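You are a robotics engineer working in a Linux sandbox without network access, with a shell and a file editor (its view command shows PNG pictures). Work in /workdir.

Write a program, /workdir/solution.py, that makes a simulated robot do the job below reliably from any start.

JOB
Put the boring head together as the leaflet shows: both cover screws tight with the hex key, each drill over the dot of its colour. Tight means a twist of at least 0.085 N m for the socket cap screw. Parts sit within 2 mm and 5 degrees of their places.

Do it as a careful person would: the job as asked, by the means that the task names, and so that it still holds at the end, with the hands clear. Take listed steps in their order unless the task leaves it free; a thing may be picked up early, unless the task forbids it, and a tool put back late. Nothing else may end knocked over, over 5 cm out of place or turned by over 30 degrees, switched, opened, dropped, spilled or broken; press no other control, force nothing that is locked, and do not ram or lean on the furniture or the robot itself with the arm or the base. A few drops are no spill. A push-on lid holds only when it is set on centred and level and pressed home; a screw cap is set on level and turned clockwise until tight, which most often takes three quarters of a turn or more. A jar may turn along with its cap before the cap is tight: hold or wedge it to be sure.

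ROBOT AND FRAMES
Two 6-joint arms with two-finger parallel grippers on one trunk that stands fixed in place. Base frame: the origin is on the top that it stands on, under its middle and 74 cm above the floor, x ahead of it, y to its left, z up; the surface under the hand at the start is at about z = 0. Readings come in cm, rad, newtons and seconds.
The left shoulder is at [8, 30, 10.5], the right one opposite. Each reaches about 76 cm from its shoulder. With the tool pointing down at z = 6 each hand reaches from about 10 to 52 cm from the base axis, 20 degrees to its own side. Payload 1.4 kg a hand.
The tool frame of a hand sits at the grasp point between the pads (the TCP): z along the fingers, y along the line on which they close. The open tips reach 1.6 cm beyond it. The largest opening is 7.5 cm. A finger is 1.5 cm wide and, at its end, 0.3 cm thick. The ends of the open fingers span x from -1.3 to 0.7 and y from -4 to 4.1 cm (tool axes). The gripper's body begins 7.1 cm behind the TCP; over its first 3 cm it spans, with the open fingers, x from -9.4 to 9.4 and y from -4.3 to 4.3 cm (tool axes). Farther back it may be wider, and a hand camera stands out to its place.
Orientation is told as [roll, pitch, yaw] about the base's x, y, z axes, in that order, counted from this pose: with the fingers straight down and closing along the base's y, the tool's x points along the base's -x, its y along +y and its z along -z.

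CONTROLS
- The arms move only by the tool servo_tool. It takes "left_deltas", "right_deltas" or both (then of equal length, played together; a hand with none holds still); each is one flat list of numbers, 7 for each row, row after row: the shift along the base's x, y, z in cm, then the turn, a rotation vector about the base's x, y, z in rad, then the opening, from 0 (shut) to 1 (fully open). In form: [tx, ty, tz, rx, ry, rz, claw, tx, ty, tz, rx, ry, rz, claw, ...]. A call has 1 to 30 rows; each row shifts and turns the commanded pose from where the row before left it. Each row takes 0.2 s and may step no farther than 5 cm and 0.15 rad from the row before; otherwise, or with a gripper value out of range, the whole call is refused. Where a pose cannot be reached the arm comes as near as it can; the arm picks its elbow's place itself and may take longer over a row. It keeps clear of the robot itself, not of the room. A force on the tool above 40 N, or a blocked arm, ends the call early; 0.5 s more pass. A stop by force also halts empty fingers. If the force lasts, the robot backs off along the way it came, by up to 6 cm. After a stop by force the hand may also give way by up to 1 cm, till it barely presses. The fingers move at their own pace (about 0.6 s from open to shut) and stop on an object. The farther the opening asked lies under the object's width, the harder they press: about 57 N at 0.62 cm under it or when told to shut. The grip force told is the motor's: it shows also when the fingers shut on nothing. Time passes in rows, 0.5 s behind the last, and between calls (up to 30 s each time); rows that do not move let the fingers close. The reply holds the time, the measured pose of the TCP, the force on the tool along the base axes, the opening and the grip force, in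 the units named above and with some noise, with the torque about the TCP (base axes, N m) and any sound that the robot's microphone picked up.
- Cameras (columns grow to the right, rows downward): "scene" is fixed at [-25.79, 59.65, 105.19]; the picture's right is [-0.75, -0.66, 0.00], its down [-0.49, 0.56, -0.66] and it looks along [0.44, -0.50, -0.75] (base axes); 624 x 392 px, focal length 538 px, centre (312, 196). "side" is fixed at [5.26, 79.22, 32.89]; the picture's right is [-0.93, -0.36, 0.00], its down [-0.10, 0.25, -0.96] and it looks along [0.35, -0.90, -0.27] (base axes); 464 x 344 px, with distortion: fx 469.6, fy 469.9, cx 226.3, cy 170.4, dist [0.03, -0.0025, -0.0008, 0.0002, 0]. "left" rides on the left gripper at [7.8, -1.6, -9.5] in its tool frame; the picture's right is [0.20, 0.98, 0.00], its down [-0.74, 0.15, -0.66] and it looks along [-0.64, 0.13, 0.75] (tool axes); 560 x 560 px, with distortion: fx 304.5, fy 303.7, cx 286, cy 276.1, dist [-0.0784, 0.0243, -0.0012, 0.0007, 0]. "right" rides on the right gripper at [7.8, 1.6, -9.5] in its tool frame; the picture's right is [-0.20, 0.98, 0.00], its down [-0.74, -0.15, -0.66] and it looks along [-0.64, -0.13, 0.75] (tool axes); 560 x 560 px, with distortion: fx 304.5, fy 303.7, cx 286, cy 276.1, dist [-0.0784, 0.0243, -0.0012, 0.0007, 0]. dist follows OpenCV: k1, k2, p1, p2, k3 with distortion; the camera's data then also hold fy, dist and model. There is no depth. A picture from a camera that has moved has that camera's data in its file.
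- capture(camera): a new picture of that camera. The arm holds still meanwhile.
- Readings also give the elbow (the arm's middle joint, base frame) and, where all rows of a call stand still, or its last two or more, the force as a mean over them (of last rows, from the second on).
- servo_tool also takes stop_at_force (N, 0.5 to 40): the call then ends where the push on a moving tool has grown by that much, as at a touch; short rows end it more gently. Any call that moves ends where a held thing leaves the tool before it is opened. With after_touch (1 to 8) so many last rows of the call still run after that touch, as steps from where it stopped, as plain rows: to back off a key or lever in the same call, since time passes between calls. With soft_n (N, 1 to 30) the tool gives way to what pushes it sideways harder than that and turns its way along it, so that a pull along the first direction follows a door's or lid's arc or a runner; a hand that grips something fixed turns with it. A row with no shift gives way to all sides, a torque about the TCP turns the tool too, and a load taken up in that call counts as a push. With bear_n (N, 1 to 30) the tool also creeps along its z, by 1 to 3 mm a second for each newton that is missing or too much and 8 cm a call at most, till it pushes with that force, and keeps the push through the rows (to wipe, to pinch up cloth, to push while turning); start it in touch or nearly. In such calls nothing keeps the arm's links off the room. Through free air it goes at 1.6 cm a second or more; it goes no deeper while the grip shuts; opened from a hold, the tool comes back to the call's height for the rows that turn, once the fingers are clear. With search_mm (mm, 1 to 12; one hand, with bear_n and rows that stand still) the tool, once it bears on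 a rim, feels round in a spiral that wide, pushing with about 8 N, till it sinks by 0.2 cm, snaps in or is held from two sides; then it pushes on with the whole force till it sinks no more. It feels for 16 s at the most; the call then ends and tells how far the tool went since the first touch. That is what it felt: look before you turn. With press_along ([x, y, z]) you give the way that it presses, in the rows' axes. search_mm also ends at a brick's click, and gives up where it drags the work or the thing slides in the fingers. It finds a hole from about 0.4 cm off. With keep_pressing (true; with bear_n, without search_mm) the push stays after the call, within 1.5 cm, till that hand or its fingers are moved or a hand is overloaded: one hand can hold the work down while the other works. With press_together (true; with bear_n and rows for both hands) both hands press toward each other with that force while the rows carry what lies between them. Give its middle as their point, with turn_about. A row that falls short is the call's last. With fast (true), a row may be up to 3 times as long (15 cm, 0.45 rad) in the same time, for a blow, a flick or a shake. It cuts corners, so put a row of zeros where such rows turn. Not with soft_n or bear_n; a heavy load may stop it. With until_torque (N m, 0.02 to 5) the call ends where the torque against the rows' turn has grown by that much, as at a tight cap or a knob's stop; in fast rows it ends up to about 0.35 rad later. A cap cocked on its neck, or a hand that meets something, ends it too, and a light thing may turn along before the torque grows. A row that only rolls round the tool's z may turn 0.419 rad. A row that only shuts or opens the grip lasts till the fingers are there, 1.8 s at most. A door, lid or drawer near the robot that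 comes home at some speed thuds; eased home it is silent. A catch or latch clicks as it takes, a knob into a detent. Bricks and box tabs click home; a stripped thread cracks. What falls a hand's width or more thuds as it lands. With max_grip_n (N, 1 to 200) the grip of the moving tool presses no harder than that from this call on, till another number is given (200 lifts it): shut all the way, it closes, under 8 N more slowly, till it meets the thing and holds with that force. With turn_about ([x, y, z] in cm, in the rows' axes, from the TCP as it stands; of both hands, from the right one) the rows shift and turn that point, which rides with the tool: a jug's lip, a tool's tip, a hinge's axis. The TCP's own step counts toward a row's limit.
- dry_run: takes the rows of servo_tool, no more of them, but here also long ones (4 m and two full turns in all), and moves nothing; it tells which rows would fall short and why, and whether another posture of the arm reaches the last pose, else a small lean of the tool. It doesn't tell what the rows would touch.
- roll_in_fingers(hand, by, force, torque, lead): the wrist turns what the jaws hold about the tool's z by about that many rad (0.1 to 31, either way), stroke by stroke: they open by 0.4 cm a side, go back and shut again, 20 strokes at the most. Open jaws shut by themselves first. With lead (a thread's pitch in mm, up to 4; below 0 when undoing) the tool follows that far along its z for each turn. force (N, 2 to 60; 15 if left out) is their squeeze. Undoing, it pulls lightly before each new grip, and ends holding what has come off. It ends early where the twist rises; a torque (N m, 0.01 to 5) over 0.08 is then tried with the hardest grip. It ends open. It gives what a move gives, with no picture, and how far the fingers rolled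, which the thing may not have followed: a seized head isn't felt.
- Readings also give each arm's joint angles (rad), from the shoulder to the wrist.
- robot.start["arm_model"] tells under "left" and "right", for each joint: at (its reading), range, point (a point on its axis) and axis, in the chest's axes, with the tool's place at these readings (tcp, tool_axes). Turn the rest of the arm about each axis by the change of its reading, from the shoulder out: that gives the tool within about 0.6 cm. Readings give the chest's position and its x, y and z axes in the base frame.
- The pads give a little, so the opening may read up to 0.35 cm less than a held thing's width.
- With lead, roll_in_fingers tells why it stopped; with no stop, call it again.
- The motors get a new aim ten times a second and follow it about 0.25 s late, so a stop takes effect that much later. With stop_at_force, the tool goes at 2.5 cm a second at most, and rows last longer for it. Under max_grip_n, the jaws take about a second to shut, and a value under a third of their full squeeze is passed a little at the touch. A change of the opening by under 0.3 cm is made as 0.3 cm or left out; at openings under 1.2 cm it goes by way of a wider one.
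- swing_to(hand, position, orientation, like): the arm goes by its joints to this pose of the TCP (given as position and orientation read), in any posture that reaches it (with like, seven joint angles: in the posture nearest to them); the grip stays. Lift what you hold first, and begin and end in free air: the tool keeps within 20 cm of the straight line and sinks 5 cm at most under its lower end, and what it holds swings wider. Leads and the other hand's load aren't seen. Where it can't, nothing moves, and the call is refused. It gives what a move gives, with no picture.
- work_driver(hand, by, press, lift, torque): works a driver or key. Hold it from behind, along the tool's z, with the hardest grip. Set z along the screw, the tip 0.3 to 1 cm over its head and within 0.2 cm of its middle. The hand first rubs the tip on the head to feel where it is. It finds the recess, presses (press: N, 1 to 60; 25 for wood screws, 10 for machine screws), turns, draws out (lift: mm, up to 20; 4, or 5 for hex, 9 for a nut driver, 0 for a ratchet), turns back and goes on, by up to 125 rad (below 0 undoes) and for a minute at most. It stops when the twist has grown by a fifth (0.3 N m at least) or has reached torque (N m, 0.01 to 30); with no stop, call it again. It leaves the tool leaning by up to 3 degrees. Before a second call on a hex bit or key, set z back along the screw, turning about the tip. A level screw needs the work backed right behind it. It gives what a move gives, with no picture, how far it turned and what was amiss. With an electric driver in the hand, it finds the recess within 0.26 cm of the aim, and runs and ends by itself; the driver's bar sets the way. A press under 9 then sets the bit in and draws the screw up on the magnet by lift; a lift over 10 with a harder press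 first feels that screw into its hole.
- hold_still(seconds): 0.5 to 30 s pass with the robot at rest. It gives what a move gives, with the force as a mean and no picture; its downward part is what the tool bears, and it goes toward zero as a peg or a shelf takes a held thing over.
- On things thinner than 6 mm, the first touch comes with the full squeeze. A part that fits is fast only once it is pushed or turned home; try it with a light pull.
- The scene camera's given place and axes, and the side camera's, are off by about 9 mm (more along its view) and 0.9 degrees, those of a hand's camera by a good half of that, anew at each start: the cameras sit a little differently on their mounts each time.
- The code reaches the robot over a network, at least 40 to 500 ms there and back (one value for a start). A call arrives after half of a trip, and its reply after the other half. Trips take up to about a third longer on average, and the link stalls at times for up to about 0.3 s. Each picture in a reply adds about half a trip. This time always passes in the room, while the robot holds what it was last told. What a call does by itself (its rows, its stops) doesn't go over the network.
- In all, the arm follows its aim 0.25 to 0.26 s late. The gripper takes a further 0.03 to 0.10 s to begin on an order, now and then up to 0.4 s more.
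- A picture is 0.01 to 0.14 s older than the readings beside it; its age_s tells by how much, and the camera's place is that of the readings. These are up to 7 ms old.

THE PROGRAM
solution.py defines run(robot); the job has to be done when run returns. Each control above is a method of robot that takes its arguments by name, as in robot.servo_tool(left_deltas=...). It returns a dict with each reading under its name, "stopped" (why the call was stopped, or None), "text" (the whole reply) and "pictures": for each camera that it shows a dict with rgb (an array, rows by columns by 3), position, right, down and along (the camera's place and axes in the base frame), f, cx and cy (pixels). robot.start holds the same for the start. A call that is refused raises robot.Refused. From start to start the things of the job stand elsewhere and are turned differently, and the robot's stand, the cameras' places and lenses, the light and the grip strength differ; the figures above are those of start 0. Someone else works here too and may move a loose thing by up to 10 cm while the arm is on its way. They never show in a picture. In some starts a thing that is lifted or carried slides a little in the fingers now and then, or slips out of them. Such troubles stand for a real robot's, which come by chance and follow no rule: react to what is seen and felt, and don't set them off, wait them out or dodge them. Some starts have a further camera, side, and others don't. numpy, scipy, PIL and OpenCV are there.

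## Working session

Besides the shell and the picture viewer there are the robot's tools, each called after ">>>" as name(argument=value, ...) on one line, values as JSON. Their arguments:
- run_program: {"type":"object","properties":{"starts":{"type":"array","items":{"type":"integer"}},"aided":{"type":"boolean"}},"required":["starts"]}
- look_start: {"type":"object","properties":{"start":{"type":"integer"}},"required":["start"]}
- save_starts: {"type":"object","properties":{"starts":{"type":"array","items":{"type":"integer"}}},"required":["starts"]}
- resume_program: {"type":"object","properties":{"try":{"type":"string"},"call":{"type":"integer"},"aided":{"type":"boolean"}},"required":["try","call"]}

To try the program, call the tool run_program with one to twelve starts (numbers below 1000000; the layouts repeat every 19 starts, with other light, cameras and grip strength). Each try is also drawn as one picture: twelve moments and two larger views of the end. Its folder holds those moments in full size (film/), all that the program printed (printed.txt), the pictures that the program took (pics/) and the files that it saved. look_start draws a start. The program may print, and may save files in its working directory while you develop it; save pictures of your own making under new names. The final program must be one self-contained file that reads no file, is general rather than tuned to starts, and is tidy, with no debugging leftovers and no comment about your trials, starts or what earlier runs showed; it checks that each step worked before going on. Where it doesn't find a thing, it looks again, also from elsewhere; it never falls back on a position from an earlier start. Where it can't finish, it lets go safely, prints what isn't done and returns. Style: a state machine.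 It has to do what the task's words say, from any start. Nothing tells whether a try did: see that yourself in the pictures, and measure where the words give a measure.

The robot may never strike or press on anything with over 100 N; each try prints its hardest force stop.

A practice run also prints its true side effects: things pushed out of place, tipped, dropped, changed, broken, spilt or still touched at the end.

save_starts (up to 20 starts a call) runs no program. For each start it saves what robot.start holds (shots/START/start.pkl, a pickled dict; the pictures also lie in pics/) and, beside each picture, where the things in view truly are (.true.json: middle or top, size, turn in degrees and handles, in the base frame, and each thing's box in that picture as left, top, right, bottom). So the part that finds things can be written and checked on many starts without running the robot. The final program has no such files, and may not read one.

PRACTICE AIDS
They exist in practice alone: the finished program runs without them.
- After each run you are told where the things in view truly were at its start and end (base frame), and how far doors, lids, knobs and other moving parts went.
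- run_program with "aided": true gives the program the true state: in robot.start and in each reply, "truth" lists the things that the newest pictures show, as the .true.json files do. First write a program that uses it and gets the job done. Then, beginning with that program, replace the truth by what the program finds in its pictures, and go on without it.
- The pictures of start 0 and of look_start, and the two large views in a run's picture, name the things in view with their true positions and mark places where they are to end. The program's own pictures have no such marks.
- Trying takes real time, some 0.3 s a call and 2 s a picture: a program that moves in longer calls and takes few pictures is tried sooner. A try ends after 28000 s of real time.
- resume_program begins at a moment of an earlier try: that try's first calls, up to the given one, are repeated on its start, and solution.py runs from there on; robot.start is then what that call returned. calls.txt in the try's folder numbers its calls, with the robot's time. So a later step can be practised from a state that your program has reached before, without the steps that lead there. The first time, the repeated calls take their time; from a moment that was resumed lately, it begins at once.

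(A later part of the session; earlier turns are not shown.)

```bash
cd /workdir; cat src/j_job.py src/i_key.py
```

```text
# ---------------------------------------------------------------------------
# The job: a state machine
# ---------------------------------------------------------------------------

SURVEY_LOOKS = 20       # at most, before the work begins
LOOKS_AFTER_LOSS = 6    # for a part that has got away, while there is other work to do
MOST_LOOKS = 45         # for a part that a step needs
MOST_SETBACKS = 14      # in one step
FINAL_LOOKS = 3


class State(Enum):
    LOCATE = auto()
    CHOOSE = auto()
    SEARCH = auto()
    READ_DOTS = auto()
    NUDGE = auto()
    TAKE = auto()
    BRING = auto()
    INSERT = auto()
    RELEASE = auto()
    APPROACH = auto()
    STROKE = auto()
    PULL_TIGHT = auto()
    RECOVER = auto()
    DUMP = auto()
    INSPECT = auto()
    GIVE_UP = auto()
    FINISH = auto()
    DONE = auto()


@dataclass(frozen=True)
class Step:
    kind: Kind
    place: Place
    drives: bool = False

    def __str__(self):
        where = f"at y = {self.place.offset[1, 3]:.1f} cm in the head"
        if self.kind is KEY:
            return f"tighten the screw {where}" if self.drives else "put the key back into its block"
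        return f"put the {self.kind.name} into its place {where}"


class Job:
    def __init__(self, robot):
        self.robot, self.bench, self.key_home = robot, None, None
        self.step = self.part = self.carry = self.push = self.driver = None
        self.hand, self.when_held = None, State.BRING
        self.looks = 0          # since the last part was taken
        self.setbacks = 0       # in this step
        self.fumbles = 0        # with the part that is held
        self.inspections = 0    # since the last part was taken
        self.given_up = False

    def run(self):
        state = State.LOCATE
        while state is not State.DONE:
            try:
                state = getattr(self, state.name.lower())()
            except (Trouble, self.robot.Refused) as trouble:
                print(f"Setback: {trouble}.")
                self.setbacks += 1
                state = State.RECOVER

    @property
    def whim(self):
        return 0.3 * max(self.setbacks - 1, 0)

    def open_steps(self):
        """What is still to be done, in the leaflet's order."""
        bench, seats = self.bench, self.bench.housing.seats
        steps = [Step(kind, seat) for kind in (SPINDLE, COVER, SCREW) for seat in seats[kind] if not bench.seated(seat)]
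        steps += [Step(KEY, seat, drives=True) for seat in seats[SCREW] if not (bench.seated(seat) and bench.seated(seat).tight)]
        steps += [Step(RED_DRILL if redness > 0 else BLACK_DRILL, seat) for seat, redness in zip(seats[RED_DRILL], bench.redness)
                  if not bench.seated(seat)]
        steps += [Step(PIN, seat) for seat in seats[PIN] if not bench.seated(seat)]
        gaps = [difference(key.pose, KEY.aligned(self.key_home.pose, key.pose)) for key in bench.loose(KEY) if self.key_home]
        if self.key_home and not any(norm(gap[:3]) < 0.5 and norm(gap[3:]) < 0.3 for gap in gaps):
            steps.append(Step(KEY, self.key_home))
        return steps

    def planner(self, part, without=(), keep_clear=None):
        stopovers = [place for place in self.bench.stopovers(part) if keep_clear is None or norm(place.pose[:2, 3] - keep_clear[:2]) > 7]
        return Planner(self.bench.room([part, *without]), self.bench.hands, part, stopovers, self.whim)

    def plan(self, part, step, without=()):
        planner = self.planner(part, without)
        return planner.to(driving_station(step.place) if step.drives else planner.station(step.place))

    def begin(self, part, chain, drives=False):
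        self.part, self.carry, self.hand = part, chain[0], chain[0].hand
        self.when_held = State.APPROACH if drives and len(chain) == 1 else State.BRING
        return self.when_held if self.hand.held else State.TAKE

    def locate(self):
        """Finds the kit in the pictures of the fixed cameras; if need be again, with the hands out of the way."""
        pictures, cameras = self.robot.start["pictures"], [name for name in ("scene", "side") if name in self.robot.start["pictures"]]
        for _ in range(4):
            for name in cameras:
                kit = locate_kit(pictures[name])
                if kit is not None:
                    self.bench = Bench(self.robot, kit)
                    self.hand = self.bench.hands[0]
                    self.hand.open_to(FULL_OPENING)
                    return State.CHOOSE
            self.robot.servo_tool(left_deltas=[-2, 3, 1, 0, 0, 0, 1] * 2, right_deltas=[-2, -3, 1, 0, 0, 0, 1] * 2)
            pictures = {name: self.robot.capture(camera=name)["pictures"][name] for name in cameras}
        print("Not done: nothing of the job, as the kit was not found.")
        return State.DONE

    def choose(self):
        """Decides what to do next from what is known of the bench."""
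        bench = self.bench
        is_lacking = any(bench.lacks(kind) for kind in KINDS)
        if not bench.surveyed:
            if self.looks < SURVEY_LOOKS and (is_lacking or not all(hand.is_calibrated for hand in bench.hands)):
                return State.SEARCH
            bench.surveyed = True
        steps = [step for step in self.open_steps() if not self.given_up or step.place is self.key_home]
        if not steps:
            return State.DUMP if bench.holder else State.INSPECT if self.inspections < FINAL_LOOKS else State.FINISH
        if steps[0] != self.step:
            self.step, self.setbacks = steps[0], 0
        if bench.holder:
            return self.choose_for_held(bench.holder.held, steps)
        if self.step.kind in (RED_DRILL, BLACK_DRILL) and bench.unread_dots.any():
            return State.READ_DOTS if self.looks < MOST_LOOKS else State.GIVE_UP
        if not bench.loose(self.step.kind):
            return State.SEARCH if self.looks < MOST_LOOKS else State.GIVE_UP
        if is_lacking and self.looks < LOOKS_AFTER_LOSS and bench.unseen.sum() > 10:
            return State.SEARCH
        return self.choose_part()

    def choose_for_held(self, part, steps):
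        """A held part goes on to its place if its turn has come and it sits well in the fingers, and else aside."""
        step = next((step for step in steps if step.kind is part.kind and (step == self.step or step.place is self.key_home)), None)
        if step and self.fumbles < 2:
            chain = self.plan(part, step)
            if cost_of(chain) < math.inf:
                return self.begin(part, chain, step.drives)
        chain = self.planner(part).aside()
        return self.begin(part, chain) if self.fumbles < 4 and cost_of(chain) < math.inf else State.DUMP

    def choose_part(self):
        """Picks the part for the step, or one that is in the way."""
        bench, step = self.bench, self.step
        for other in bench.in_the_way(step.kind, step.place):
            chain = self.plan(other, step) if other.kind is step.kind else self.planner(other, keep_clear=other.middle).aside()
            return self.begin(other, chain, step.drives and other.kind is KEY) if cost_of(chain) < math.inf else self.choose_push([other])
        parts, plans = sorted(bench.loose(step.kind), key=lambda part: norm(part.middle - step.place.pose[:3, 3])), []
        for part in parts:
            plans.append((part, self.plan(part, step)))
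            if cost_of(plans[-1][1]) < CARRY_COST + 2:
                break
        part, chain = min(plans, key=lambda plan: cost_of(plan[1]))
        if cost_of(chain) < math.inf:
            return self.begin(part, chain, step.drives)
        for part in parts:
            near = [other for other in bench.parts if other is not part and not other.seat and norm(other.middle - part.middle) < 12]
            if near and cost_of(self.plan(part, step, near)) < math.inf:
                for other in sorted(near, key=lambda other: norm(other.middle - part.middle)):
                    chain = self.planner(other, keep_clear=part.middle).aside()
                    if cost_of(chain) < math.inf:
                        return self.begin(other, chain)
        return self.choose_push(parts)

    def choose_push(self, parts):
        """Parts that can't be gripped are looked at again from close by, and then pushed to where they can."""
        bench = self.bench
        print(f"Setback: there is no way to grip the {parts[0].kind.name}.")
        self.setbacks += 1
        if self.setbacks >= MOST_SETBACKS:
            return State.GIVE_UP
        for self.part in parts * (self.setbacks >= 2):
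            self.push = plan_push(bench.room([self.part]), bench.hands, self.part, self.whim)
            if self.push.cost < math.inf and self.part.seen_from < 30:
                return State.NUDGE
        for part in parts:
            part.seen_from = math.inf
        middles = np.array([part.middle for part in parts])
        return self.look_out(bench.hands, lambda picture: picture.shows(picture.project(middles), FAR / 2) @ norm(middles - picture.eye) ** -2)

    def look_out(self, hands, worth):
        self.looks += 1
        self.hand, joints = self.bench.best_lookout(hands, worth)
        self.hand.open_to(FULL_OPENING)
        self.bench.travel(self.hand, joints)
        self.bench.take_stock(self.bench.look(self.hand))
        return State.CHOOSE

    def search(self):
        bench = self.bench
        if bench.unseen.sum() < 5:
            bench.suspect_everywhere()
        hands = [hand for hand in bench.hands if not hand.is_calibrated]
        return self.look_out(hands if hands and self.looks > 8 else bench.hands, bench.worth_for_search)

    def read_dots(self):
        return self.look_out(self.bench.hands, self.bench.worth_for_dots)

    def inspect(self):
        self.inspections += 1
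        return self.look_out(self.bench.hands, self.bench.worth_for_check)

    def nudge(self):
        self.hand, self.looks = self.push.hand, 0
        nudge(self.bench, self.part, self.push)
        return State.CHOOSE

    def take(self):
        self.looks = self.fumbles = self.inspections = 0
        if self.part.kind is KEY and self.key_home is None:
            is_upright = tilt_of(self.part.pose) < 0.3
            self.key_home = KEY.sockets[0].moved_to(KEY.sockets[0].pose @ rz(is_upright * yaw_of(self.part.pose)))
        take_up(self.bench, self.part, self.carry)
        if self.when_held is State.BRING:
            planner = self.planner(self.hand.held)
            self.carry = planner.carry(planner.start, planner.station(self.carry.put))
        return self.when_held if self.carry.cost < math.inf else State.CHOOSE

    def bring(self):
        bring_over(self.bench, self.hand, self.carry.put)
        return State.INSERT

    def insert(self):
        if self.carry.put.depth:
            Insertion(self.bench, self.hand, self.carry.put).run()
        else:
            set_down(self.hand, self.carry.put)
        return State.RELEASE

    def release(self):
        """Whether the part sits where it should is seen in the picture taken here: a step stays open until it does."""
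        let_go(self.bench, self.hand)
        self.setbacks += 0.5
        return State.CHOOSE if self.setbacks < MOST_SETBACKS else State.GIVE_UP

    def approach(self):
        self.driver = Driver(self.bench, self.hand, self.bench.seated(self.step.place))
        self.driver.approach()
        return State.STROKE

    def stroke(self):
        if self.driver.misses > 17 or self.driver.strokes > 30:
            raise Trouble("the key does not drive the screw home")
        if self.driver.make_stroke():
            return State.PULL_TIGHT
        self.driver.go_back()
        return State.STROKE

    def pull_tight(self):
        is_tight = self.driver.pull_tight()
        self.driver.ease_off()
        if not is_tight:
            self.driver.go_back()
            return State.STROKE
        self.driver.check_seated()
        self.fumbles = 0
        return State.CHOOSE

    def recover(self):
        """Gets the hand clear, finds out whether it still holds its part, and looks at what is there now."""
        bench, hand = self.bench, self.hand
        if self.setbacks >= MOST_SETBACKS:
            return State.GIVE_UP
        if hand.has_lost_hold:
            bench.suspect((hand.pose @ hand.held.pose)[:3, 3])
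            hand.held, self.looks = None, 0
            hand.rise(3)
        self.fumbles += 1
        for _ in range(3):
            if clearance(bench.room(), hand, hand.joints[None], hand.balls())[0] < BERTH / 2:
                hand.rise(2.5)
        if hand.held:
            hand.open_to(0)
            picture = bench.look(hand)
            self.fumbles += not find_held(bench, hand, picture)
            bench.take_stock(picture, hand.held.kind.shape.placed(hand.pose @ hand.held.pose))
        else:
            hand.open_to(max(hand.width, 3.5))
            bench.take_stock(bench.look(hand))
        return State.CHOOSE

    def dump(self):
        lay_down(self.bench, self.bench.holder)
        self.looks = 0
        return State.CHOOSE

    def give_up(self):
        """Leaves the assembly as it is; what remains is to put down what is held and to return the key."""
        if self.given_up:
            return State.FINISH
        self.given_up, self.setbacks, self.looks = True, 0, 0
        return State.RECOVER

    def finish(self):
        for hand in self.bench.hands:
            try:
                if hand.held:
                    lay_down(self.bench, hand)
                self.bench.park(hand)
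            except (Trouble, self.robot.Refused) as trouble:
                print(f"Not done: clear the {hand.name} hand, as {trouble}.")
        steps = self.open_steps()
        print("\n".join(f"Not done: {step}." for step in steps) or "The boring head is put together.")
        return State.DONE


def run(robot):
    Job(robot).run()
# ---------------------------------------------------------------------------
# Driving a screw with the key
# ---------------------------------------------------------------------------

SIXTH_TURN = math.pi / 3
SEEK_TURN = SIXTH_TURN / 3      # made on the head to find the socket; in a longer one the tip would walk off
THREAD_PITCH = 0.15
KEY_PRESS = 0.8         # how far below the head's top the key's tip is sent
STIFF_TWIST = 0.12      # N m: a stroke stops when the twist has grown by this much
FINAL_TWIST = 0.32      # N m as read, of which the wrist's friction makes up to 0.1


def longest_stroke(hand, hold, centre):
    """The key's spin at the start of the longest stroke that an arm can make over a screw, and that stroke."""
    spins = np.arange(48) * SIXTH_TURN / 8
    poses = shift(*centre, np.array([4.8, 6.4]))[:, None] @ rz(spins) @ inv(hold)
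    margins = joint_margin(hand.calibration.joints(poses)).min(0)
    for sixths in (3, 2):
        worst = np.min([np.roll(margins, k) for k in range(8 * sixths + 1)], 0)
        if worst.max() > 0.04:
            return spins[worst.argmax()], sixths * SIXTH_TURN
    return 0.0, 0.0


def driving_station(place):
    """The station of the key over a screw: it needs a grip on the handle and an arm that can make a good stroke."""
    def costs(grasp):
        strokes = [longest_stroke(grasp.hand, hold, place.pose[:2, 3])[1] * (grasp.grip is HANDLE_GRIP) for hold in grasp.holds]
        return np.array([[4 * (math.pi / stroke - 1) if stroke else np.inf] * 2 for stroke in strokes])

    return Station(place, KEY.spins(place.pose), cache(costs))


class Driver:
    """Turns a screw home stroke by stroke, drawing the key out of the socket for each way back."""

    def __init__(self, bench, hand, screw):
        self.bench, self.hand, self.screw = bench, hand, screw
        self.offset = np.zeros(2)       # of the screw from its seat, as the key's tip reads in it
        self.start = self.stroke = self.spin = 0.0
        self.misses = self.strokes = 0

    def tool(self, place, height, spin):
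        return shift(*place, height) @ rz(spin) @ inv(self.hand.held.pose)

    @property
    def centre(self):
        return self.screw.seat.pose[:2, 3] + self.offset

    @property
    def top(self):
        """The height that the key's tip reads when it bears on the head."""
        return self.screw.pose[2, 3] + SCREW.length - ARM_GIVE

    @property
    def tip(self):
        return (self.hand.pose @ self.hand.held.pose)[:3, 3]

    @property
    def engaged(self):
        return -0.6 < self.tip[2] - self.top < -0.19 and norm(self.tip[:2] - self.centre) < 0.55

    def turn(self, place, height, spin, **options):
        path = [self.hand.joints_for(T) for T in self.tool(place, height, np.linspace(self.spin, spin, 20)[1:])]
        stopped, self.spin = self.hand.drive(path, turn=0.14, touching=True, **options), spin
        if stopped:
            self.spin += math.remainder(yaw_of(self.hand.pose @ self.hand.held.pose) - spin, 2 * math.pi)
        return stopped

    def draw_out(self):
        """Straight up, as the tip may be beside the head."""
        self.hand.move_to(self.tool(self.tip[:2], self.top + 0.7, self.spin))

    def set_screw_foot(self, height):
        seat = self.screw.seat.pose
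        self.screw.pose = shift(z=np.clip(height, TIGHT_SCREW_FOOT, seat[2, 3]) - seat[2, 3]) @ seat

    def measure(self):
        """Refits the key, and the screw's height, as its axis is known. Tells whether the screw showed well enough."""
        bench, hand, screw = self.bench, self.hand, self.screw
        picture = look_at_held(bench, hand)
        others = bench.fixtures + bench.solids([screw]) + KEY.shape.placed(hand.pose @ hand.held.pose)
        guess = shift(z=(TIGHT_SCREW_FOOT - screw.seat.pose[2, 3]) / 2) @ screw.seat.pose
        fit = fit_edges(SCREW.shape, guess, spreads((0.03, 0.03, 0.3), 0.005), guess[:3, 3], picture, others, (4, 2, 1))
        if picture.trusted and fit.is_good:
            self.set_screw_foot(fit.pose[2, 3])
        return picture.trusted and fit.is_good

    def approach(self):
        """Brings the key over the screw, and learns by a touch on the cover where its tip truly is."""
        self.start, self.stroke = longest_stroke(self.hand, self.hand.held.pose, self.centre)
        if not self.stroke:
            raise Trouble("the arm can't turn the key as it sits in the fingers")
        self.spin = self.start
        self.bench.travel(self.hand, self.hand.joints_for(self.tool(self.centre, self.top + 2.0, self.spin)))
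        self.measure()
        range_key(self.bench, self.hand, shift(*self.centre, BODY_TOP + COVER_THICKNESS) @ rz(self.spin), 1.2)

    def make_stroke(self):
        """Tells whether the stroke ended on a rise of the twist."""
        before = self.hand.held.pose
        self.measure()
        if norm((self.hand.held.pose - before)[:3, 3]) > 0.2 or self.misses % 6 == 5:
            self.approach()
        place, first = self.centre + 0.6 * trial_offset(self.hand, self.misses), self.start - self.misses % 3 * SEEK_TURN
        if first != self.spin:
            self.turn(place, self.top + 0.7, first)
        self.hand.settle(self.tool(place, self.top + 0.45, first), 0.06, tries=3)
        self.hand.move_to(self.tool(place, self.top - KEY_PRESS, first), step=0.4, touching=True)
        landed = self.tip[:2]
        stiff = self.turn(place, self.top - KEY_PRESS, first - SEEK_TURN, until_torque=STIFF_TWIST)
        if not self.engaged:
            self.misses += 1
            return False
        self.offset += (landed - self.centre) / (self.strokes + 2)
        self.misses, self.strokes = 0, self.strokes + 1
        stiff = stiff or self.turn(self.centre, self.top - KEY_PRESS, self.start - self.stroke, until_torque=STIFF_TWIST)
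        self.set_screw_foot(self.screw.pose[2, 3] - THREAD_PITCH * (first - self.spin) / (2 * math.pi))
        return bool(stiff)

    def pull_tight(self):
        """Turns on in small steps. Tells whether the twist got as high as it should within the stroke."""
        self.hand.move_to(self.tool(self.centre, self.top - KEY_PRESS, self.spin), touching=True)
        twists = [0.0]
        while min(twists[-2:]) < FINAL_TWIST:
            if self.spin - 0.08 < self.start - self.stroke or self.turn(self.centre, self.top - KEY_PRESS, self.spin - 0.08):
                return False
            twists.append(self.hand.reply[self.hand.name + "_torque"][2])
        return self.engaged

    def ease_off(self):
        """Lets the arm's twist go, so that the key comes out of the socket freely."""
        self.turn(self.centre, self.tip[2], self.spin + 0.1)

    def go_back(self):
        self.draw_out()
        self.turn(self.centre, self.top + 0.7, self.start)

    def check_seated(self):
        """Lifts the key off and makes sure that the screw's head does not stand proud of the cover."""
        self.draw_out()
        self.hand.rise(1.5)
        if self.measure() and self.screw.pose[2, 3] > TIGHT_SCREW_FOOT + 0.2:
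            raise Trouble("the screw is stiff before it is home")
        self.screw.tight = True
```

```bash
cd /workdir; cat src/g_bench.py
```

```text
# ---------------------------------------------------------------------------
# The bench: what is known of the things on it, kept up to date from every picture
# ---------------------------------------------------------------------------

SEARCH_X, SEARCH_Y = (-28.0, 24.0), (-54.0, 52.0)
LEAST_SUPPORT = {BLACK: 0.68, YELLOW: 0.63}     # higher than for others: shadows are black too, and the key's handle fits either way round
PARKED = {"left": np.array([1.15, -0.1, 1.75, 1.1, 0.0, 0.0]), "right": np.array([-1.15, -0.1, 1.75, 1.1, 0.0, 0.0])}
LOOKOUTS = ((13, 17, 0.0), (20, 20, 0.25), (29, 19, 0.35), (27, 15, 0.0), (38, 15, 0.25), (46, 15, 0.45))   # reach, height and lean of the tool


def is_searched(places):
    """Whether places lie on the part of the table around the mat, and not behind the leaflet."""
    x, y = places[..., 0], places[..., 1]
    return (x > SEARCH_X[0]) & (x < np.where(abs(y) < 24, 17, SEARCH_X[1])) & (y > SEARCH_Y[0]) & (y < SEARCH_Y[1])


def locate_kit(data):
    """The kit's frame in the base frame, from a picture of a fixed camera, or None."""
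    picture, kit, cell, materials = Picture(data), kit_shape(HOUSING, np.eye(4)), 0.5, (MAT, WOOD, GREEN)
    ground = np.moveaxis(np.mgrid[-25:100:cell, -90:90:cell, 1.5:2], 0, -1)[:, :, 0]
    pixels = picture.project(ground)
    seen = np.dstack([(picture.rate(pixels, m) > 0.3) & picture.shows(pixels, 0) for m in materials]).astype(np.float32)
    plan = np.moveaxis(np.mgrid[-24:24:cell, -50:50:cell, -999:-998], 0, -1)[:, :, 0]
    expected = kit.materials[kit.cast(1000 * UP, unit(plan.reshape(-1, 3)))[1]].reshape(plan.shape[:2])
    template = np.dstack([np.where(expected == m, 3.0 if m == GREEN else 1.0, -0.7) for m in materials]).astype(np.float32)
    middle, best = (plan.shape[1] / 2, plan.shape[0] / 2), (-math.inf, None)
    for yaw in np.arange(-0.45, 0.46, 0.05):
        turned = cv2.warpAffine(template, cv2.getRotationMatrix2D(middle, math.degrees(yaw), 1), plan.shape[1::-1])
        _, score, _, (col, row) = cv2.minMaxLoc(cv2.matchTemplate(seen, turned, cv2.TM_CCORR))
        best = max(best, (score, shift(*(ground[row, col] - plan[0, 0])[:2]) @ rz(yaw)), key=lambda pair: pair[0])
    T = best[1]
    fit = fit_edges(kit, T, spreads((1, 1, 0.6), (0.01, 0.01, 0.03)), T[:3, 3], picture, COVER.shape.placed(T @ COVER_STRIPS), (5, 3, 2, 1))
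    return shift(*fit.pose[:2, 3]) @ rz(yaw_of(fit.pose)) if fit.support > 0.3 else None


def leaning(socket, axis):
    """The pose of the key as it stands loosely in a socket, along an axis."""
    return socket.pose @ shift(z=socket.depth / 2) @ turn_onto(UP, axis) @ shift(z=-socket.depth / 2)


def at_rest(kind, T, spread, housing):
    """The poses of rest that a part near the pose T may be in, the nearest first, and the twists about its middle by which it may differ from them."""
    tilt, heading, middle = tilt_of(T), heading_of(T), apply(T, kind.middle)
    for seat in housing.seats[kind]:
        gap = difference(T, kind.aligned(seat.pose, T))
        if norm(gap[:2]) < 0.4 and -0.8 < gap[2] < seat.depth - 0.2 and norm(gap[3:]) < 0.15:
            return [shift(z=gap[2]) @ kind.aligned(seat.pose, T)], spreads((0.05, 0.05, 0.2), 0.015)
    for socket in kind.sockets:
        if kind is KEY and tilt < 0.45 and norm(socket.pose[:3, 3] - T[:3, 3]) < 1.0:
            freedom = spreads(0.02, (0.05, 0.05, 0.15))
            freedom[:3] += np.cross(freedom[3:].T, kind.middle - UP * socket.depth / 2).T
            axes = [T[:3, 2], UP, *(rz(np.arange(0, 2 * math.pi, math.pi / 4)) @ ry(KEY_PLAY / socket.depth))[:, :3, 2]]
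            return [leaning(socket, axis) @ rz(yaw_of(turn_onto(T[:3, 2], UP) @ T)) for axis in axes], freedom
        if kind.is_round and tilt < 0.2 and norm(apply(socket.pose, kind.middle) - middle) < 0.45:
            return [socket.pose], spreads((0.08, 0.08, 0.03), 0.025)
    for level in (0, MAT_TOP):
        rest = kind.nearest_rest(T, level)
        if kind is not COVER and kind.turn_between(rest, T) < 0.2 and abs(apply(rest, kind.middle)[2] - middle[2]) < 0.3:
            give = 4 if kind is KEY else 1
            return [rest], spreads((spread, spread, 0.02 * give), (0.01 * give, 0.01 * give, 0.6 * spread), rz(heading))
    return [T], spreads((spread, spread, 0.15), (0.02, 0.02, 0.08) if kind is COVER else (0.1, 0.12, 0.2), rz(heading))


def fit_resting(kind, T, spread, housing, picture, others, sigmas):
    (guesses, freedom), fits = at_rest(kind, T, spread, housing), []
    for guess in guesses:
        fits.append(fit_edges(kind.shape, guess, freedom, apply(guess, kind.middle), picture, others, sigmas))
        if fits[0].support > 0.75 or fits[0].count < 12:
            break
    return max(fits, key=lambda fit: fit.found * fit.support)


class Spotter:
    """Finds parts in a picture where the known things don't explain its colours."""

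    def __init__(self, picture, housing, fixtures, parts):
        self.picture, self.housing, self.known = picture, housing, fixtures + parts
        self.tops = Shape([solid for solid in self.known if not solid[0] and solid[3] != UNKNOWN])
        self.evidence = self.weigh([MAT, WOOD, WHITE])
        self.free = np.ones(picture.sight.shape, np.uint8)
        for solid in fixtures:
            if solid[3] == WOOD and solid[2].max() < BACKDROP_SIZE:
                self.paint(Shape([solid]).outline, 0)
                self.paint(Shape([solid]).outline * (1, 1, 0) + UP * (solid[1][2, 3] + solid[2][2]), 1, 0)
        self.cover_up([solid for solid in self.known if solid[3] not in (MAT, WOOD, UNKNOWN)])
        self.free[picture.sight < FAR] = 0

    def weigh(self, backdrop):
        """How much each pixel speaks for each material of the parts, against those that may lie behind."""
        likelihood = self.picture.likelihood
        behind = likelihood[backdrop].max(0) + 0.03
        return {m: np.log((likelihood[m] + 0.03) / behind).clip(-0.4 if m in (STEEL, HOLE) else -1.5, 1.5) for m in (BRASS, RED, BLACK, YELLOW, STEEL, HOLE)}

    def include_head(self):
        """From now on the bare faces of the head count as backdrop too. Tells which pixels show them."""
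        picture, known, plain = self.picture, Shape(self.known), [MAT, WOOD, WHITE, STEEL, GREEN]
        rows, cols = self.free.shape
        rays = picture.rays(np.mgrid[1.5:rows:3, 1.5:cols:3][::-1].reshape(2, -1).T)
        materials = known.materials[known.cast(picture.eye, rays)[1]].reshape(len(np.arange(1.5, rows, 3)), -1)
        bare = cv2.erode(np.isin(materials, plain).astype(np.uint8), np.ones((3, 3)))
        was_free, self.evidence = self.free, self.weigh(plain)
        self.free = cv2.resize(bare, (cols, rows), interpolation=cv2.INTER_NEAREST) * (picture.sight >= FAR)
        return self.free > was_free

    def paint(self, points, value, rim=4):
        points = points[apply(inv(self.picture.pose), points)[:, 2] > 1]
        if len(points):
            hull = cv2.convexHull(np.rint(self.picture.project(points)).astype(np.int32))
            cv2.fillConvexPoly(self.free, hull, value)
            cv2.polylines(self.free, [hull], True, 0, max(rim, 1))

    def cover_up(self, solids):
        for solid in solids:
            self.paint(Shape([solid]).outline, 0)

    def blobs(self, mask, least, most, height=3.5):
        """The middles and masks of the unexplained patches on the bench whose area is within limits, the largest first."""
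        mask = cv2.morphologyEx(mask.astype(np.uint8) * self.free, cv2.MORPH_CLOSE, np.ones((3, 3)))
        _, labels, stats, centres = cv2.connectedComponentsWithStats(mask)
        places = self.picture.on_plane(centres[1:], height)
        distances = norm(places - self.picture.eye)
        areas = stats[1:, cv2.CC_STAT_AREA] * (distances / self.picture.f) ** 2
        good = (areas > least) & (areas < most) & (distances < 55) & is_searched(places)
        return [(centres[k + 1], labels == k + 1) for k in np.argsort(-areas * good)[:12] if good[k]]

    def resting(self, kind, pixel):
        """The poses on a top in which a part would show its colour at a pixel."""
        for tilt in kind.tilts:
            upright = kind.resting(tilt, 0, (0, 0, 0))
            place = self.picture.on_plane(pixel, apply(upright, kind.mark)[2] + MAT_TOP)
            for level in set(self.tops.heights(place + 0.7 * np.vstack([np.eye(3)[:2], -np.eye(3)[:2]])).round(1)):
                for heading in kind.headings(tilt, 16 if kind.is_round else 40):
                    mark = apply(rz(heading) @ upright, kind.mark)
                    yield shift_by(self.picture.on_plane(pixel, mark[2] + level) - mark) @ rz(heading) @ upright
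        for socket in kind.sockets * (kind is KEY):
            axis = self.picture.on_plane(pixel, apply(socket.pose, kind.mark)[2]) - socket.pose[:3, 3]
            if angle(axis, UP) < 0.45:
                for T in (socket.pose, leaning(socket, axis)):
                    yield from T @ rz(np.arange(0, math.pi, math.pi / 12))

    def propped(self, kind, pixel):
        """The same for a part that leans on something: turned any way, and as far back as there is room for it."""
        known, eye, ray = Shape(self.known), self.picture.eye, self.picture.rays([pixel])
        depths = known.cast(eye, ray)[0] - np.arange(0, 7, 0.25)
        turns = rz(np.arange(0, 2 * math.pi, math.pi / 8))[:, None] @ ry(np.arange(0.35, 3, 0.35))
        spins = rz(np.array([0] if kind.is_round else [0, math.pi / 2]))[:, None, None]
        poses = shift_by(eye + depths[:, None] * ray) @ (turns @ spins).reshape(-1, 1, 4, 4) @ shift_by(-kind.mark)
        has_room = known.distance(apply(poses, kind.shape.skin), 0.2).min(-1) > -0.08
        return [row[free.argmax()] for row, free in zip(poses, has_room) if free.any() and depths[0] < 36]

    def rate(self, kind, T, play):
        """How much of the picture a part explains at the best of a few small shifts, and that pose.

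        It is 0 unless the part shows its colour and what is around it doesn't.
        """
        picture, shape = self.picture, Shape(kind.shape.placed(T))
        pixels = picture.project(apply(T, kind.shape.outline))
        if picture.shows(pixels, FAR / 2).mean() < 0.8:
            return 0.0, T
        spacing = max(1.2, math.sqrt(np.prod(np.ptp(pixels, axis=0)) / 400))
        low, high = pixels.min(0) - 4 * spacing, pixels.max(0) + 4 * spacing
        grid = np.moveaxis(np.mgrid[low[0]:high[0]:spacing, low[1]:high[1]:spacing], 0, -1)
        materials = shape.materials[shape.cast(picture.eye, picture.rays(grid.reshape(-1, 2)))[1]].reshape(grid.shape[:2])
        inside = (materials != UNKNOWN).astype(np.uint8)
        around = grid[cv2.dilate(inside, np.ones((7, 7))) > cv2.dilate(inside, np.ones((3, 3)))]
        grid, materials = grid[inside > 0], materials[inside > 0]
        shifts = np.mgrid[-3:4, -3:4, 0:1].reshape(3, -1).T * play / 3
        moves = picture.project(apply(T, kind.middle) + shifts) - picture.project(apply(T, kind.middle))
        votes = np.zeros((len(moves), len(grid)))
        for material in set(materials):
            where = picture.index(grid[materials == material] + moves[:, None])
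            votes[:, materials == material] = self.evidence[material][where] * self.free[where]
        best, where = votes.sum(1).argmax(), picture.index(around + moves[votes.sum(1).argmax()])
        shown = votes[best, materials == kind.colour].sum() > 0.45 * (materials == kind.colour).sum()
        alone = (self.evidence[kind.colour][where] > 0.3)[self.free[where] > 0].sum() < 0.2 * self.free[where].sum()
        return shown * alone * votes[best].sum() * spacing ** 2, shift_by(shifts[best]) @ T

    def confirm(self, rated, spread):
        """The part whose edges and colours fit best, out of rows of score, pose and kind; or None."""
        best, best_merit = None, 0
        rated = sorted(rated, key=lambda row: -row[0])
        for rank, (score, T, kind) in enumerate(rated):
            if score > 0.75 * rated[0][0] > 0 and rank < (8 if kind is KEY else 4):
                fit = self.fit(kind, T, spread)
                merit = fit.support ** (3 if kind is KEY else 1) * score * (1.15 if abs(tilt_of(fit.pose) - kind.tilts[0]) < 0.3 else 1)
                is_in_socket = spread < 0.2 or (kind is KEY and tilt_of(fit.pose) < 0.5)
                has_room = is_in_socket or Shape(self.known).distance(apply(fit.pose, kind.shape.skin), 1).min() > -0.25
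                is_clear = fit.is_good and fit.count >= 20 and fit.support > LEAST_SUPPORT.get(kind.colour, 0.58)
                if is_clear and fit.strain < 4 and has_room and is_searched(apply(fit.pose, kind.middle)) and merit > best_merit:
                    best, best_merit = Part(kind, fit.pose), merit
        return best and self.accept(best)

    def fit(self, kind, T, spread):
        """The colours tell little of where the key's thin shaft is, so its edges are also sought farther off."""
        fit = fit_resting(kind, T, spread, self.housing, self.picture, self.known, (3, 1.5, 1))
        if kind is not KEY or (fit.support > 0.75 and fit.strain < 4):
            return fit
        T = fit_edges(kind.shape, T, spreads(0.4, 0.15), apply(T, kind.mark), self.picture, self.known, (10, 6, 3, 1.5)).pose
        return max(fit, fit_resting(kind, T, spread, self.housing, self.picture, self.known, (3, 1.5, 1)), key=lambda fit: fit.support * (fit.strain < 4))

    def accept(self, part):
        part.update(part.pose, norm(part.middle - self.picture.eye), self.housing)
        self.known = self.known + part.solids
        self.cover_up(part.solids)
        return part

    def find_cover(self):
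        """Tries the places where the cover may have been let go of, and large patches of bare metal."""
        picture, seat, fits = self.picture, self.housing.seats[COVER][0], []
        guesses = [COVER_STRIPS, seat.pose, shift(z=seat.depth) @ seat.pose]
        is_metal = picture.likelihood[[STEEL, WHITE]].max(0) > 0.1 + picture.likelihood[[MAT, WOOD]].max(0)
        ground = picture.on_plane(np.moveaxis(np.indices(is_metal.shape)[::-1], 0, -1), 2.5)
        for _, patch in self.blobs(is_metal & is_searched(ground), 15, 250)[:3]:
            middle, sides, turn = cv2.minAreaRect(ground[patch][:, :2].astype(np.float32))
            guesses.append(shift(*middle, 1.7) @ rz(math.radians(turn + 90 * (sides[0] > sides[1]))))
        for T in guesses:
            middle = apply(T, COVER.middle)
            freedom = np.c_[spreads((1, 2.5, 0.3), (0.05, 0.25, 0.08), T), np.r_[2.5 * unit(picture.eye - middle), 0, 0, 0]]
            for start in (T, fit_colours(COVER.shape, T, freedom, middle, picture, self.known)):
                fits.append(fit_edges(COVER.shape, start, freedom / 3, middle, picture, self.known, (6, 3, 1.5, 1)))
        fits = [fit for fit in fits if fit.count > 120 and fit.support > 0.68
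                and Shape(self.known).distance(apply(fit.pose, COVER.shape.outline), 1).min() > -0.4]
        return fits and self.accept(Part(COVER, max(fits, key=lambda fit: fit.found * fit.support ** 2).pose))
< truncated lines 224-233 >
...en:
            found += self.coloured(fallen, fallen, 0.6, self.include_head())
        return [part for part in found if part]

    def coloured(self, kinds, missed, least, region):
        """The parts that fit the patches of their colours which reach into a region."""
        for colour, *limits in ((BRASS, 0.25, 30), (YELLOW, 1.5, 45, 7.0), (RED, 0.25, 30), (BLACK, 0.25, 30)):
            for pixel, patch in self.blobs((self.evidence[colour] > least) & (self.picture.likelihood[colour] > 0.15), *limits):
                for guesses, tried in ((self.resting, kinds), (self.propped, missed)):
                    if self.free[patch].mean() > 0.5 and region[patch].mean() > 0.2:
                        yield self.confirm([(*self.rate(kind, T, 0.3 * kind.grips[0].width + 0.2), kind) for kind in tried
                                            if kind.colour == colour for T in guesses(kind, pixel)], 0.25)


class Bench:
    def __init__(self, robot, kit_in_base):
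        self.hands = [Hand(robot, name, kit_in_base) for name in ("left", "right")]
        self.surroundings = LEAFLET + Shape(ROBOT_FEET).placed(inv(kit_in_base))
        self.housing = Housing()
        self.parts = [Part(COVER, COVER_STRIPS)]
        self.midway = inv(kit_in_base)[1, 3]    # the y between the two arms
        self.redness = np.zeros(len(DOTS))
        self.surveyed = False
        self.handled = set()        # the kinds of which a part has been gripped
        self.empty_grasps = []      # where the fingers have shut on nothing
        self.sample = Picture(robot.start["pictures"]["left"])      # stands for pictures that are not taken yet
        self.sample.pose = self.hands[0].calibration.mount
        hide_behind_gripper(self.sample, FULL_OPENING)
        self.cells = np.mgrid[SEARCH_X[0]:SEARCH_X[1]:2, SEARCH_Y[0]:SEARCH_Y[1]:2].reshape(2, -1).T
        self.cells = np.c_[self.cells, Shape(BOARD.solids + HOUSING.solids + self.solids()).heights(self.cells) + 0.4]
        self.unseen = np.zeros(len(self.cells))     # how much it is worth to look at each cell
        self.suspect_everywhere()

    @property
    def fixtures(self):
        return BOARD.solids + self.housing.solids + self.surroundings

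    @property
    def holder(self):
        return next((hand for hand in self.hands if hand.held), None)

    @property
    def unread_dots(self):
        return (abs(self.redness) < 1.0) | ((self.redness > 0).sum() != RED_DRILL.count)

    def loose(self, kind):
        return [part for part in self.parts if part.kind is kind and not part.seat]

    def seated(self, seat):
        return next((part for part in self.parts if part.seat is seat), None)

    def lacks(self, kind):
        parts = self.parts + [hand.held for hand in self.hands if hand.held]
        return sum(part.kind is kind for part in parts) < kind.count

    def is_fast(self, part):
        """Whether a seated part is kept in its place by its thread or by later parts."""
        later = {SPINDLE: COVER, COVER: SCREW}.get(part.kind)
        return part.tight or (part.seat and any(other.kind is later and other.seat for other in self.parts))

    def in_the_way(self, kind, place):
        """The loose parts that lie where a part has to go down into a place."""
        points = apply(shift(z=np.linspace(0, place.depth + 1, 5)) @ place.pose, kind.shape.outline)
        return [part for part in self.parts if not part.seat and Shape(part.solids).distance(points, 1).min() < 0.15]

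    def solids(self, without=()):
        return [solid for part in self.parts if part not in without for solid in part.solids]

    def room(self, without=()):
        """Everything that a hand has to keep off. Loose parts get a skin, as they tip over at a touch."""
        solids = self.fixtures + ([] if self.surveyed else [box((-20, 17), (-45, 45), (0, 10.5), UNKNOWN)])
        for part in self.parts:
            if part not in without:
                solids += [(is_round, frame, size + (0 if part.seat else 0.25), material)
                           for is_round, frame, size, material in part.solids if size.min() > 0.02]
        return Shape(solids)

    def stopovers(self, part):
        """Places at which a part can be left for a while: free sockets, and free spots of the mat."""
        kind, others = part.kind, Shape(self.solids([part]))
        for socket in kind.sockets:
            if others.distance(socket.pose[:3, 3] + UP * 1.5, 1) > 0.9:
                for yaw in np.arange(0, math.pi, math.pi / 6) if kind is KEY else (0,):
                    yield Place(socket.pose @ rz(yaw), socket.depth)
        for spot, space in self.free_spots(part, self.midway + np.array([-16, -8, 0, 8, 16])):
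            for tilt in kind.stopover_tilts * (space > (2.5 if kind.is_round else 5)):
                for heading in kind.headings(tilt, 8):
                    yield Place(kind.resting(tilt, heading, spot))

    def free_spots(self, part, ys):
        """For each y, a spot near it on the near half of the mat that has room for a part, and how much room that is."""
        spots = np.mgrid[MAT_X[0] + 3:0, MAT_Y[0] + 3:MAT_Y[1] - 3, 2:3].reshape(3, -1).T
        things = Shape([solid for solid in self.room([part]).solids if solid[2].max() < 30])
        space = things.distance(spots, 8)
        for y in ys:
            best = (np.minimum(space, 4.5 if part.kind.is_round else 8) - 0.15 * abs(spots[:, 1] - y)).argmax()
            yield (*spots[best, :2], MAT_TOP), float(space[best])

    def travel(self, hand, goal):
        """Takes a hand to joint angles by a clear way, after parking the other one."""
        for other in self.hands:
            if other is not hand:
                self.park(other)
        self.follow(hand, find_route(self.room(), hand, goal))

    def park(self, hand):
        if abs(hand.joints - PARKED[hand.name]).max() > 0.15:
            self.follow(hand, find_route(self.room(), hand, PARKED[hand.name]))

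    def follow(self, hand, path):
        """The last stretch is a call of its own where it leads close to things: it starts from where the arm truly got."""
        gone = sweep(path)
        tight = clearance(self.room(), hand, path[-1:], hand.balls())[0] < BERTH
        for leg in np.split(path[1:], [np.searchsorted(gone[1:], gone[-1] - 3.5)] if tight else []):
            if len(leg) and hand.drive(leg):
                raise Trouble(f"the {hand.name} hand met something on its way")

    def look(self, hand, is_touching=False):
        """Takes a picture and finds the camera's pose from the kit. An arm that touches something bends, so nothing is learnt from it."""
        picture, calibration = hand.capture(), hand.calibration
        expected = picture.pose = hand.pose @ calibration.mount
        covariance = calibration.uncertainty(hand.joints, hand.ways) + is_touching * spreads(0.05, 0.003) ** 2
        doubt = math.sqrt(np.trace(covariance[3:, 3:])) * picture.f
        built_in = [part for part in self.parts if self.is_fast(part) and part.kind is not SCREW]
        head = Shape(HOUSING.solids + [solid for part in built_in for solid in part.kind.shape.placed(part.seat.offset)])
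        kit, others = kit_shape(head, self.housing.pose), self.surroundings + self.solids(built_in)
        if hand.held:
            others += hand.held.kind.shape.placed(hand.pose @ hand.held.pose)
        if doubt > 6:
            T = fit_colours(kit, np.eye(4), np.linalg.cholesky(covariance), picture.eye, picture, others)
            picture.pose = inv(T) @ picture.pose

        def fit_camera(shape, hiding=()):
            return fit_edges(shape, np.eye(4), 2.5 * np.linalg.cholesky(covariance), picture.eye, picture, others + list(hiding),
                             (6, 3, 2, 1) if doubt > 2 else (2.5, 1.5, 1))

        fit = fit_camera(kit)
        if doubt <= 6 and self.surveyed:
            pose = self.find_housing(picture, head, fit_camera(BOARD, head.placed(self.housing.pose)), others)
            if abs(apply(pose, DOTS) - apply(self.housing.pose, DOTS)).max() > 0.05:
                slid = fit_camera(kit_shape(head, pose))
                if slid.support > fit.support + 0.016:
                    fit = slid
                    self.move_housing(pose)
        picture.trusted = doubt < 4 and fit.count <= 200
        if fit.support > 0.55 and fit.count > (300 if doubt > 6 else 60):
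            picture.pose, picture.trusted = inv(fit.pose) @ picture.pose, True
            if not is_touching:
                calibration.learn(hand.joints, hand.ways, picture.pose, fit.covariance)
        else:
            picture.pose = expected
        return picture

    def find_housing(self, picture, head, board, others):
        """The pose of the head, as far as it is built, given the board's fit to a picture. Where it doesn't show well, its pose as it was."""
        eye, others, guess = picture.eye, BOARD.placed(board.pose) + others, board.pose @ self.housing.pose
        slides = self.housing.slides(eye)
        freedom = np.c_[slides, np.linalg.cholesky(board.covariance)]
        fit = fit_edges(head, guess, freedom, eye, picture, others, (8, 4, 2, 1))
        if fit.is_bad and fit.count > 150:
            guess = fit_colours(head, guess, 12 * slides, eye, picture, BOARD.solids)
            fit = fit_edges(head, guess, freedom, eye, picture, BOARD.solids, (8, 4, 2, 1))
        if fit.count < 150 or fit.support < 0.6 or np.trace(fit.doubts[:3, :3]) > 0.24 ** 2:
            return self.housing.pose
        pose = twisted(inv(board.pose) @ guess, slides @ fit.amounts[:3], eye)
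        return shift(*pose[:2, 3]) @ rz(yaw_of(pose))

    def move_housing(self, pose):
        for part in self.parts:
            if part.seat:
                part.pose = pose @ inv(self.housing.pose) @ part.pose
        self.housing.pose = pose

    def take_stock(self, picture, in_hand=()):
        """Follows the parts that a picture should show, forgets those that are gone and adds new ones."""
        if not picture.trusted:
            return
        fixtures, doubted = self.fixtures + list(in_hand), {}
        for part in [part for part in self.parts if not self.is_fast(part)]:
            distance = norm(part.middle - picture.eye)
            fit = fit_resting(part.kind, part.pose, 0.4, self.housing, picture, fixtures + self.solids([part]), (4, 2, 1))
            if part.seat:
                part.doubts = part.doubts + 1 if fit.is_bad and distance < 25 else part.doubts * (not fit.is_good)
                if part.doubts >= 3:
                    part.seat, doubted[part] = None, False
            elif fit.is_good and distance < max(part.seen_from * 1.1, 20):
                part.update(fit.pose, distance, self.housing)
            elif fit.count >= 20 and not fit.is_good:
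                doubted[part] = fit.is_bad and distance < 40
        sure = [solid for part in self.parts if part not in doubted for solid in part.solids]
        missed = [kind for kind in KINDS if (self.surveyed and self.lacks(kind)) or any(part.kind is kind for part in doubted)]
        for found in Spotter(picture, self.housing, fixtures, sure).parts(missed, self.handled):
            same = [part for part in doubted if part.kind.colour == found.kind.colour and norm(part.middle - found.middle) < 2.2]
            is_real = sum(norm(place - found.middle) < 0.7 for place in self.empty_grasps) < 2
            if is_real and all(doubted[part] or found.seen_from < 1.3 * part.seen_from for part in same):
                doubted.update((part, True) for part in same)
                self.parts.append(found)
        for part in [part for part, gone in doubted.items() if gone]:
            self.parts.remove(part)
            self.suspect(part.middle)
        scene = Shape(fixtures + self.solids())
        clear = self.in_sight(picture, scene, self.cells)
        framed = picture.shows(picture.project(self.cells), FAR / 2)
        self.unseen *= 1 - np.where(clear, 0.85, 0.3 * framed) * self.view_quality(picture, self.cells)
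        clear = self.dots_in_sight(picture, scene)
        pixels = picture.project(apply(self.housing.pose, DOTS[clear]))
        self.redness[clear] += picture.rate(pixels, RED) - picture.rate(pixels, BLACK)

    def suspect(self, place):
        """Makes the cells around a place worth a look again, as a part has got away from there."""
        self.unseen = np.maximum(self.unseen, 3 * np.exp(-norm(self.cells[:, :2] - place[:2]) / 7) * is_searched(self.cells))

    def suspect_everywhere(self):
        off_mat = np.maximum(abs(self.cells[:, :2] - (0, np.mean(MAT_Y))) - (MAT_X[1], np.ptp(MAT_Y) / 2), 0)
        self.unseen = np.maximum(self.unseen, np.exp(-norm(off_mat) / 4) * is_searched(self.cells) * np.where(self.cells[:, 2] > 1.5, 0.4, 1))

    @staticmethod
    def in_sight(picture, scene, points):
        distance = norm(points - picture.eye)
        return picture.shows(picture.project(points), distance) & (scene.cast(picture.eye, unit(points - picture.eye))[0] > distance - 0.1)

    def dots_in_sight(self, picture, scene):
        dots = apply(self.housing.pose, DOTS)
        return self.in_sight(picture, scene, dots) & (unit(picture.eye - dots)[:, 0] < -0.25) & (norm(picture.eye - dots) < 45)

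    @staticmethod
    def view_quality(picture, points):
        toward = picture.eye - points
        return np.interp(norm(toward), (35, 55), (1, 0)) * np.interp(unit(toward)[:, 2], (0.35, 0.6), (0, 1))

    def worth_for_search(self, picture):
        return self.unseen @ (self.view_quality(picture, self.cells) * picture.shows(picture.project(self.cells), FAR / 2))

    def worth_for_dots(self, picture):
        return (self.dots_in_sight(picture, Shape(self.solids())) & self.unread_dots).sum()

    def worth_for_check(self, picture):
        middles = np.array([part.middle for part in self.parts if not self.is_fast(part)])
        return np.interp(norm(middles - picture.eye), (23, 26), (1, 0)) @ picture.shows(picture.project(middles), FAR / 2)

    def best_lookout(self, hands, worth):
        """The hand and the joint angles of the view that is worth most, for the least travel."""
        room, views = self.room(), []
        poses = np.array([rz(azimuth) @ shift(reach, 0, height - 10.5) @ ry(-lean) @ rz(roll) @ DOWN for reach, height, lean in LOOKOUTS
                          for azimuth in np.arange(-1.2, 1.21, 0.3) for roll in (-0.7, 0, 0.7)])
        for hand in hands:
            joints = inverse(poses)
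            joints = joints[(joint_margin(joints) > JOINT_RESERVE) & (clearance(room, hand, joints, hand.balls()) >= BERTH - 0.2)]
            for q, T in zip(joints, hand.calibration.tool(joints)):
                self.sample.pose, travel = T @ hand.calibration.mount, abs(q - hand.joints).max()
                views.append((worth(self.sample) * (travel > 0.2) / (3 + travel), hand, q))
        return max(views, key=lambda view: view[0])[1:]
```

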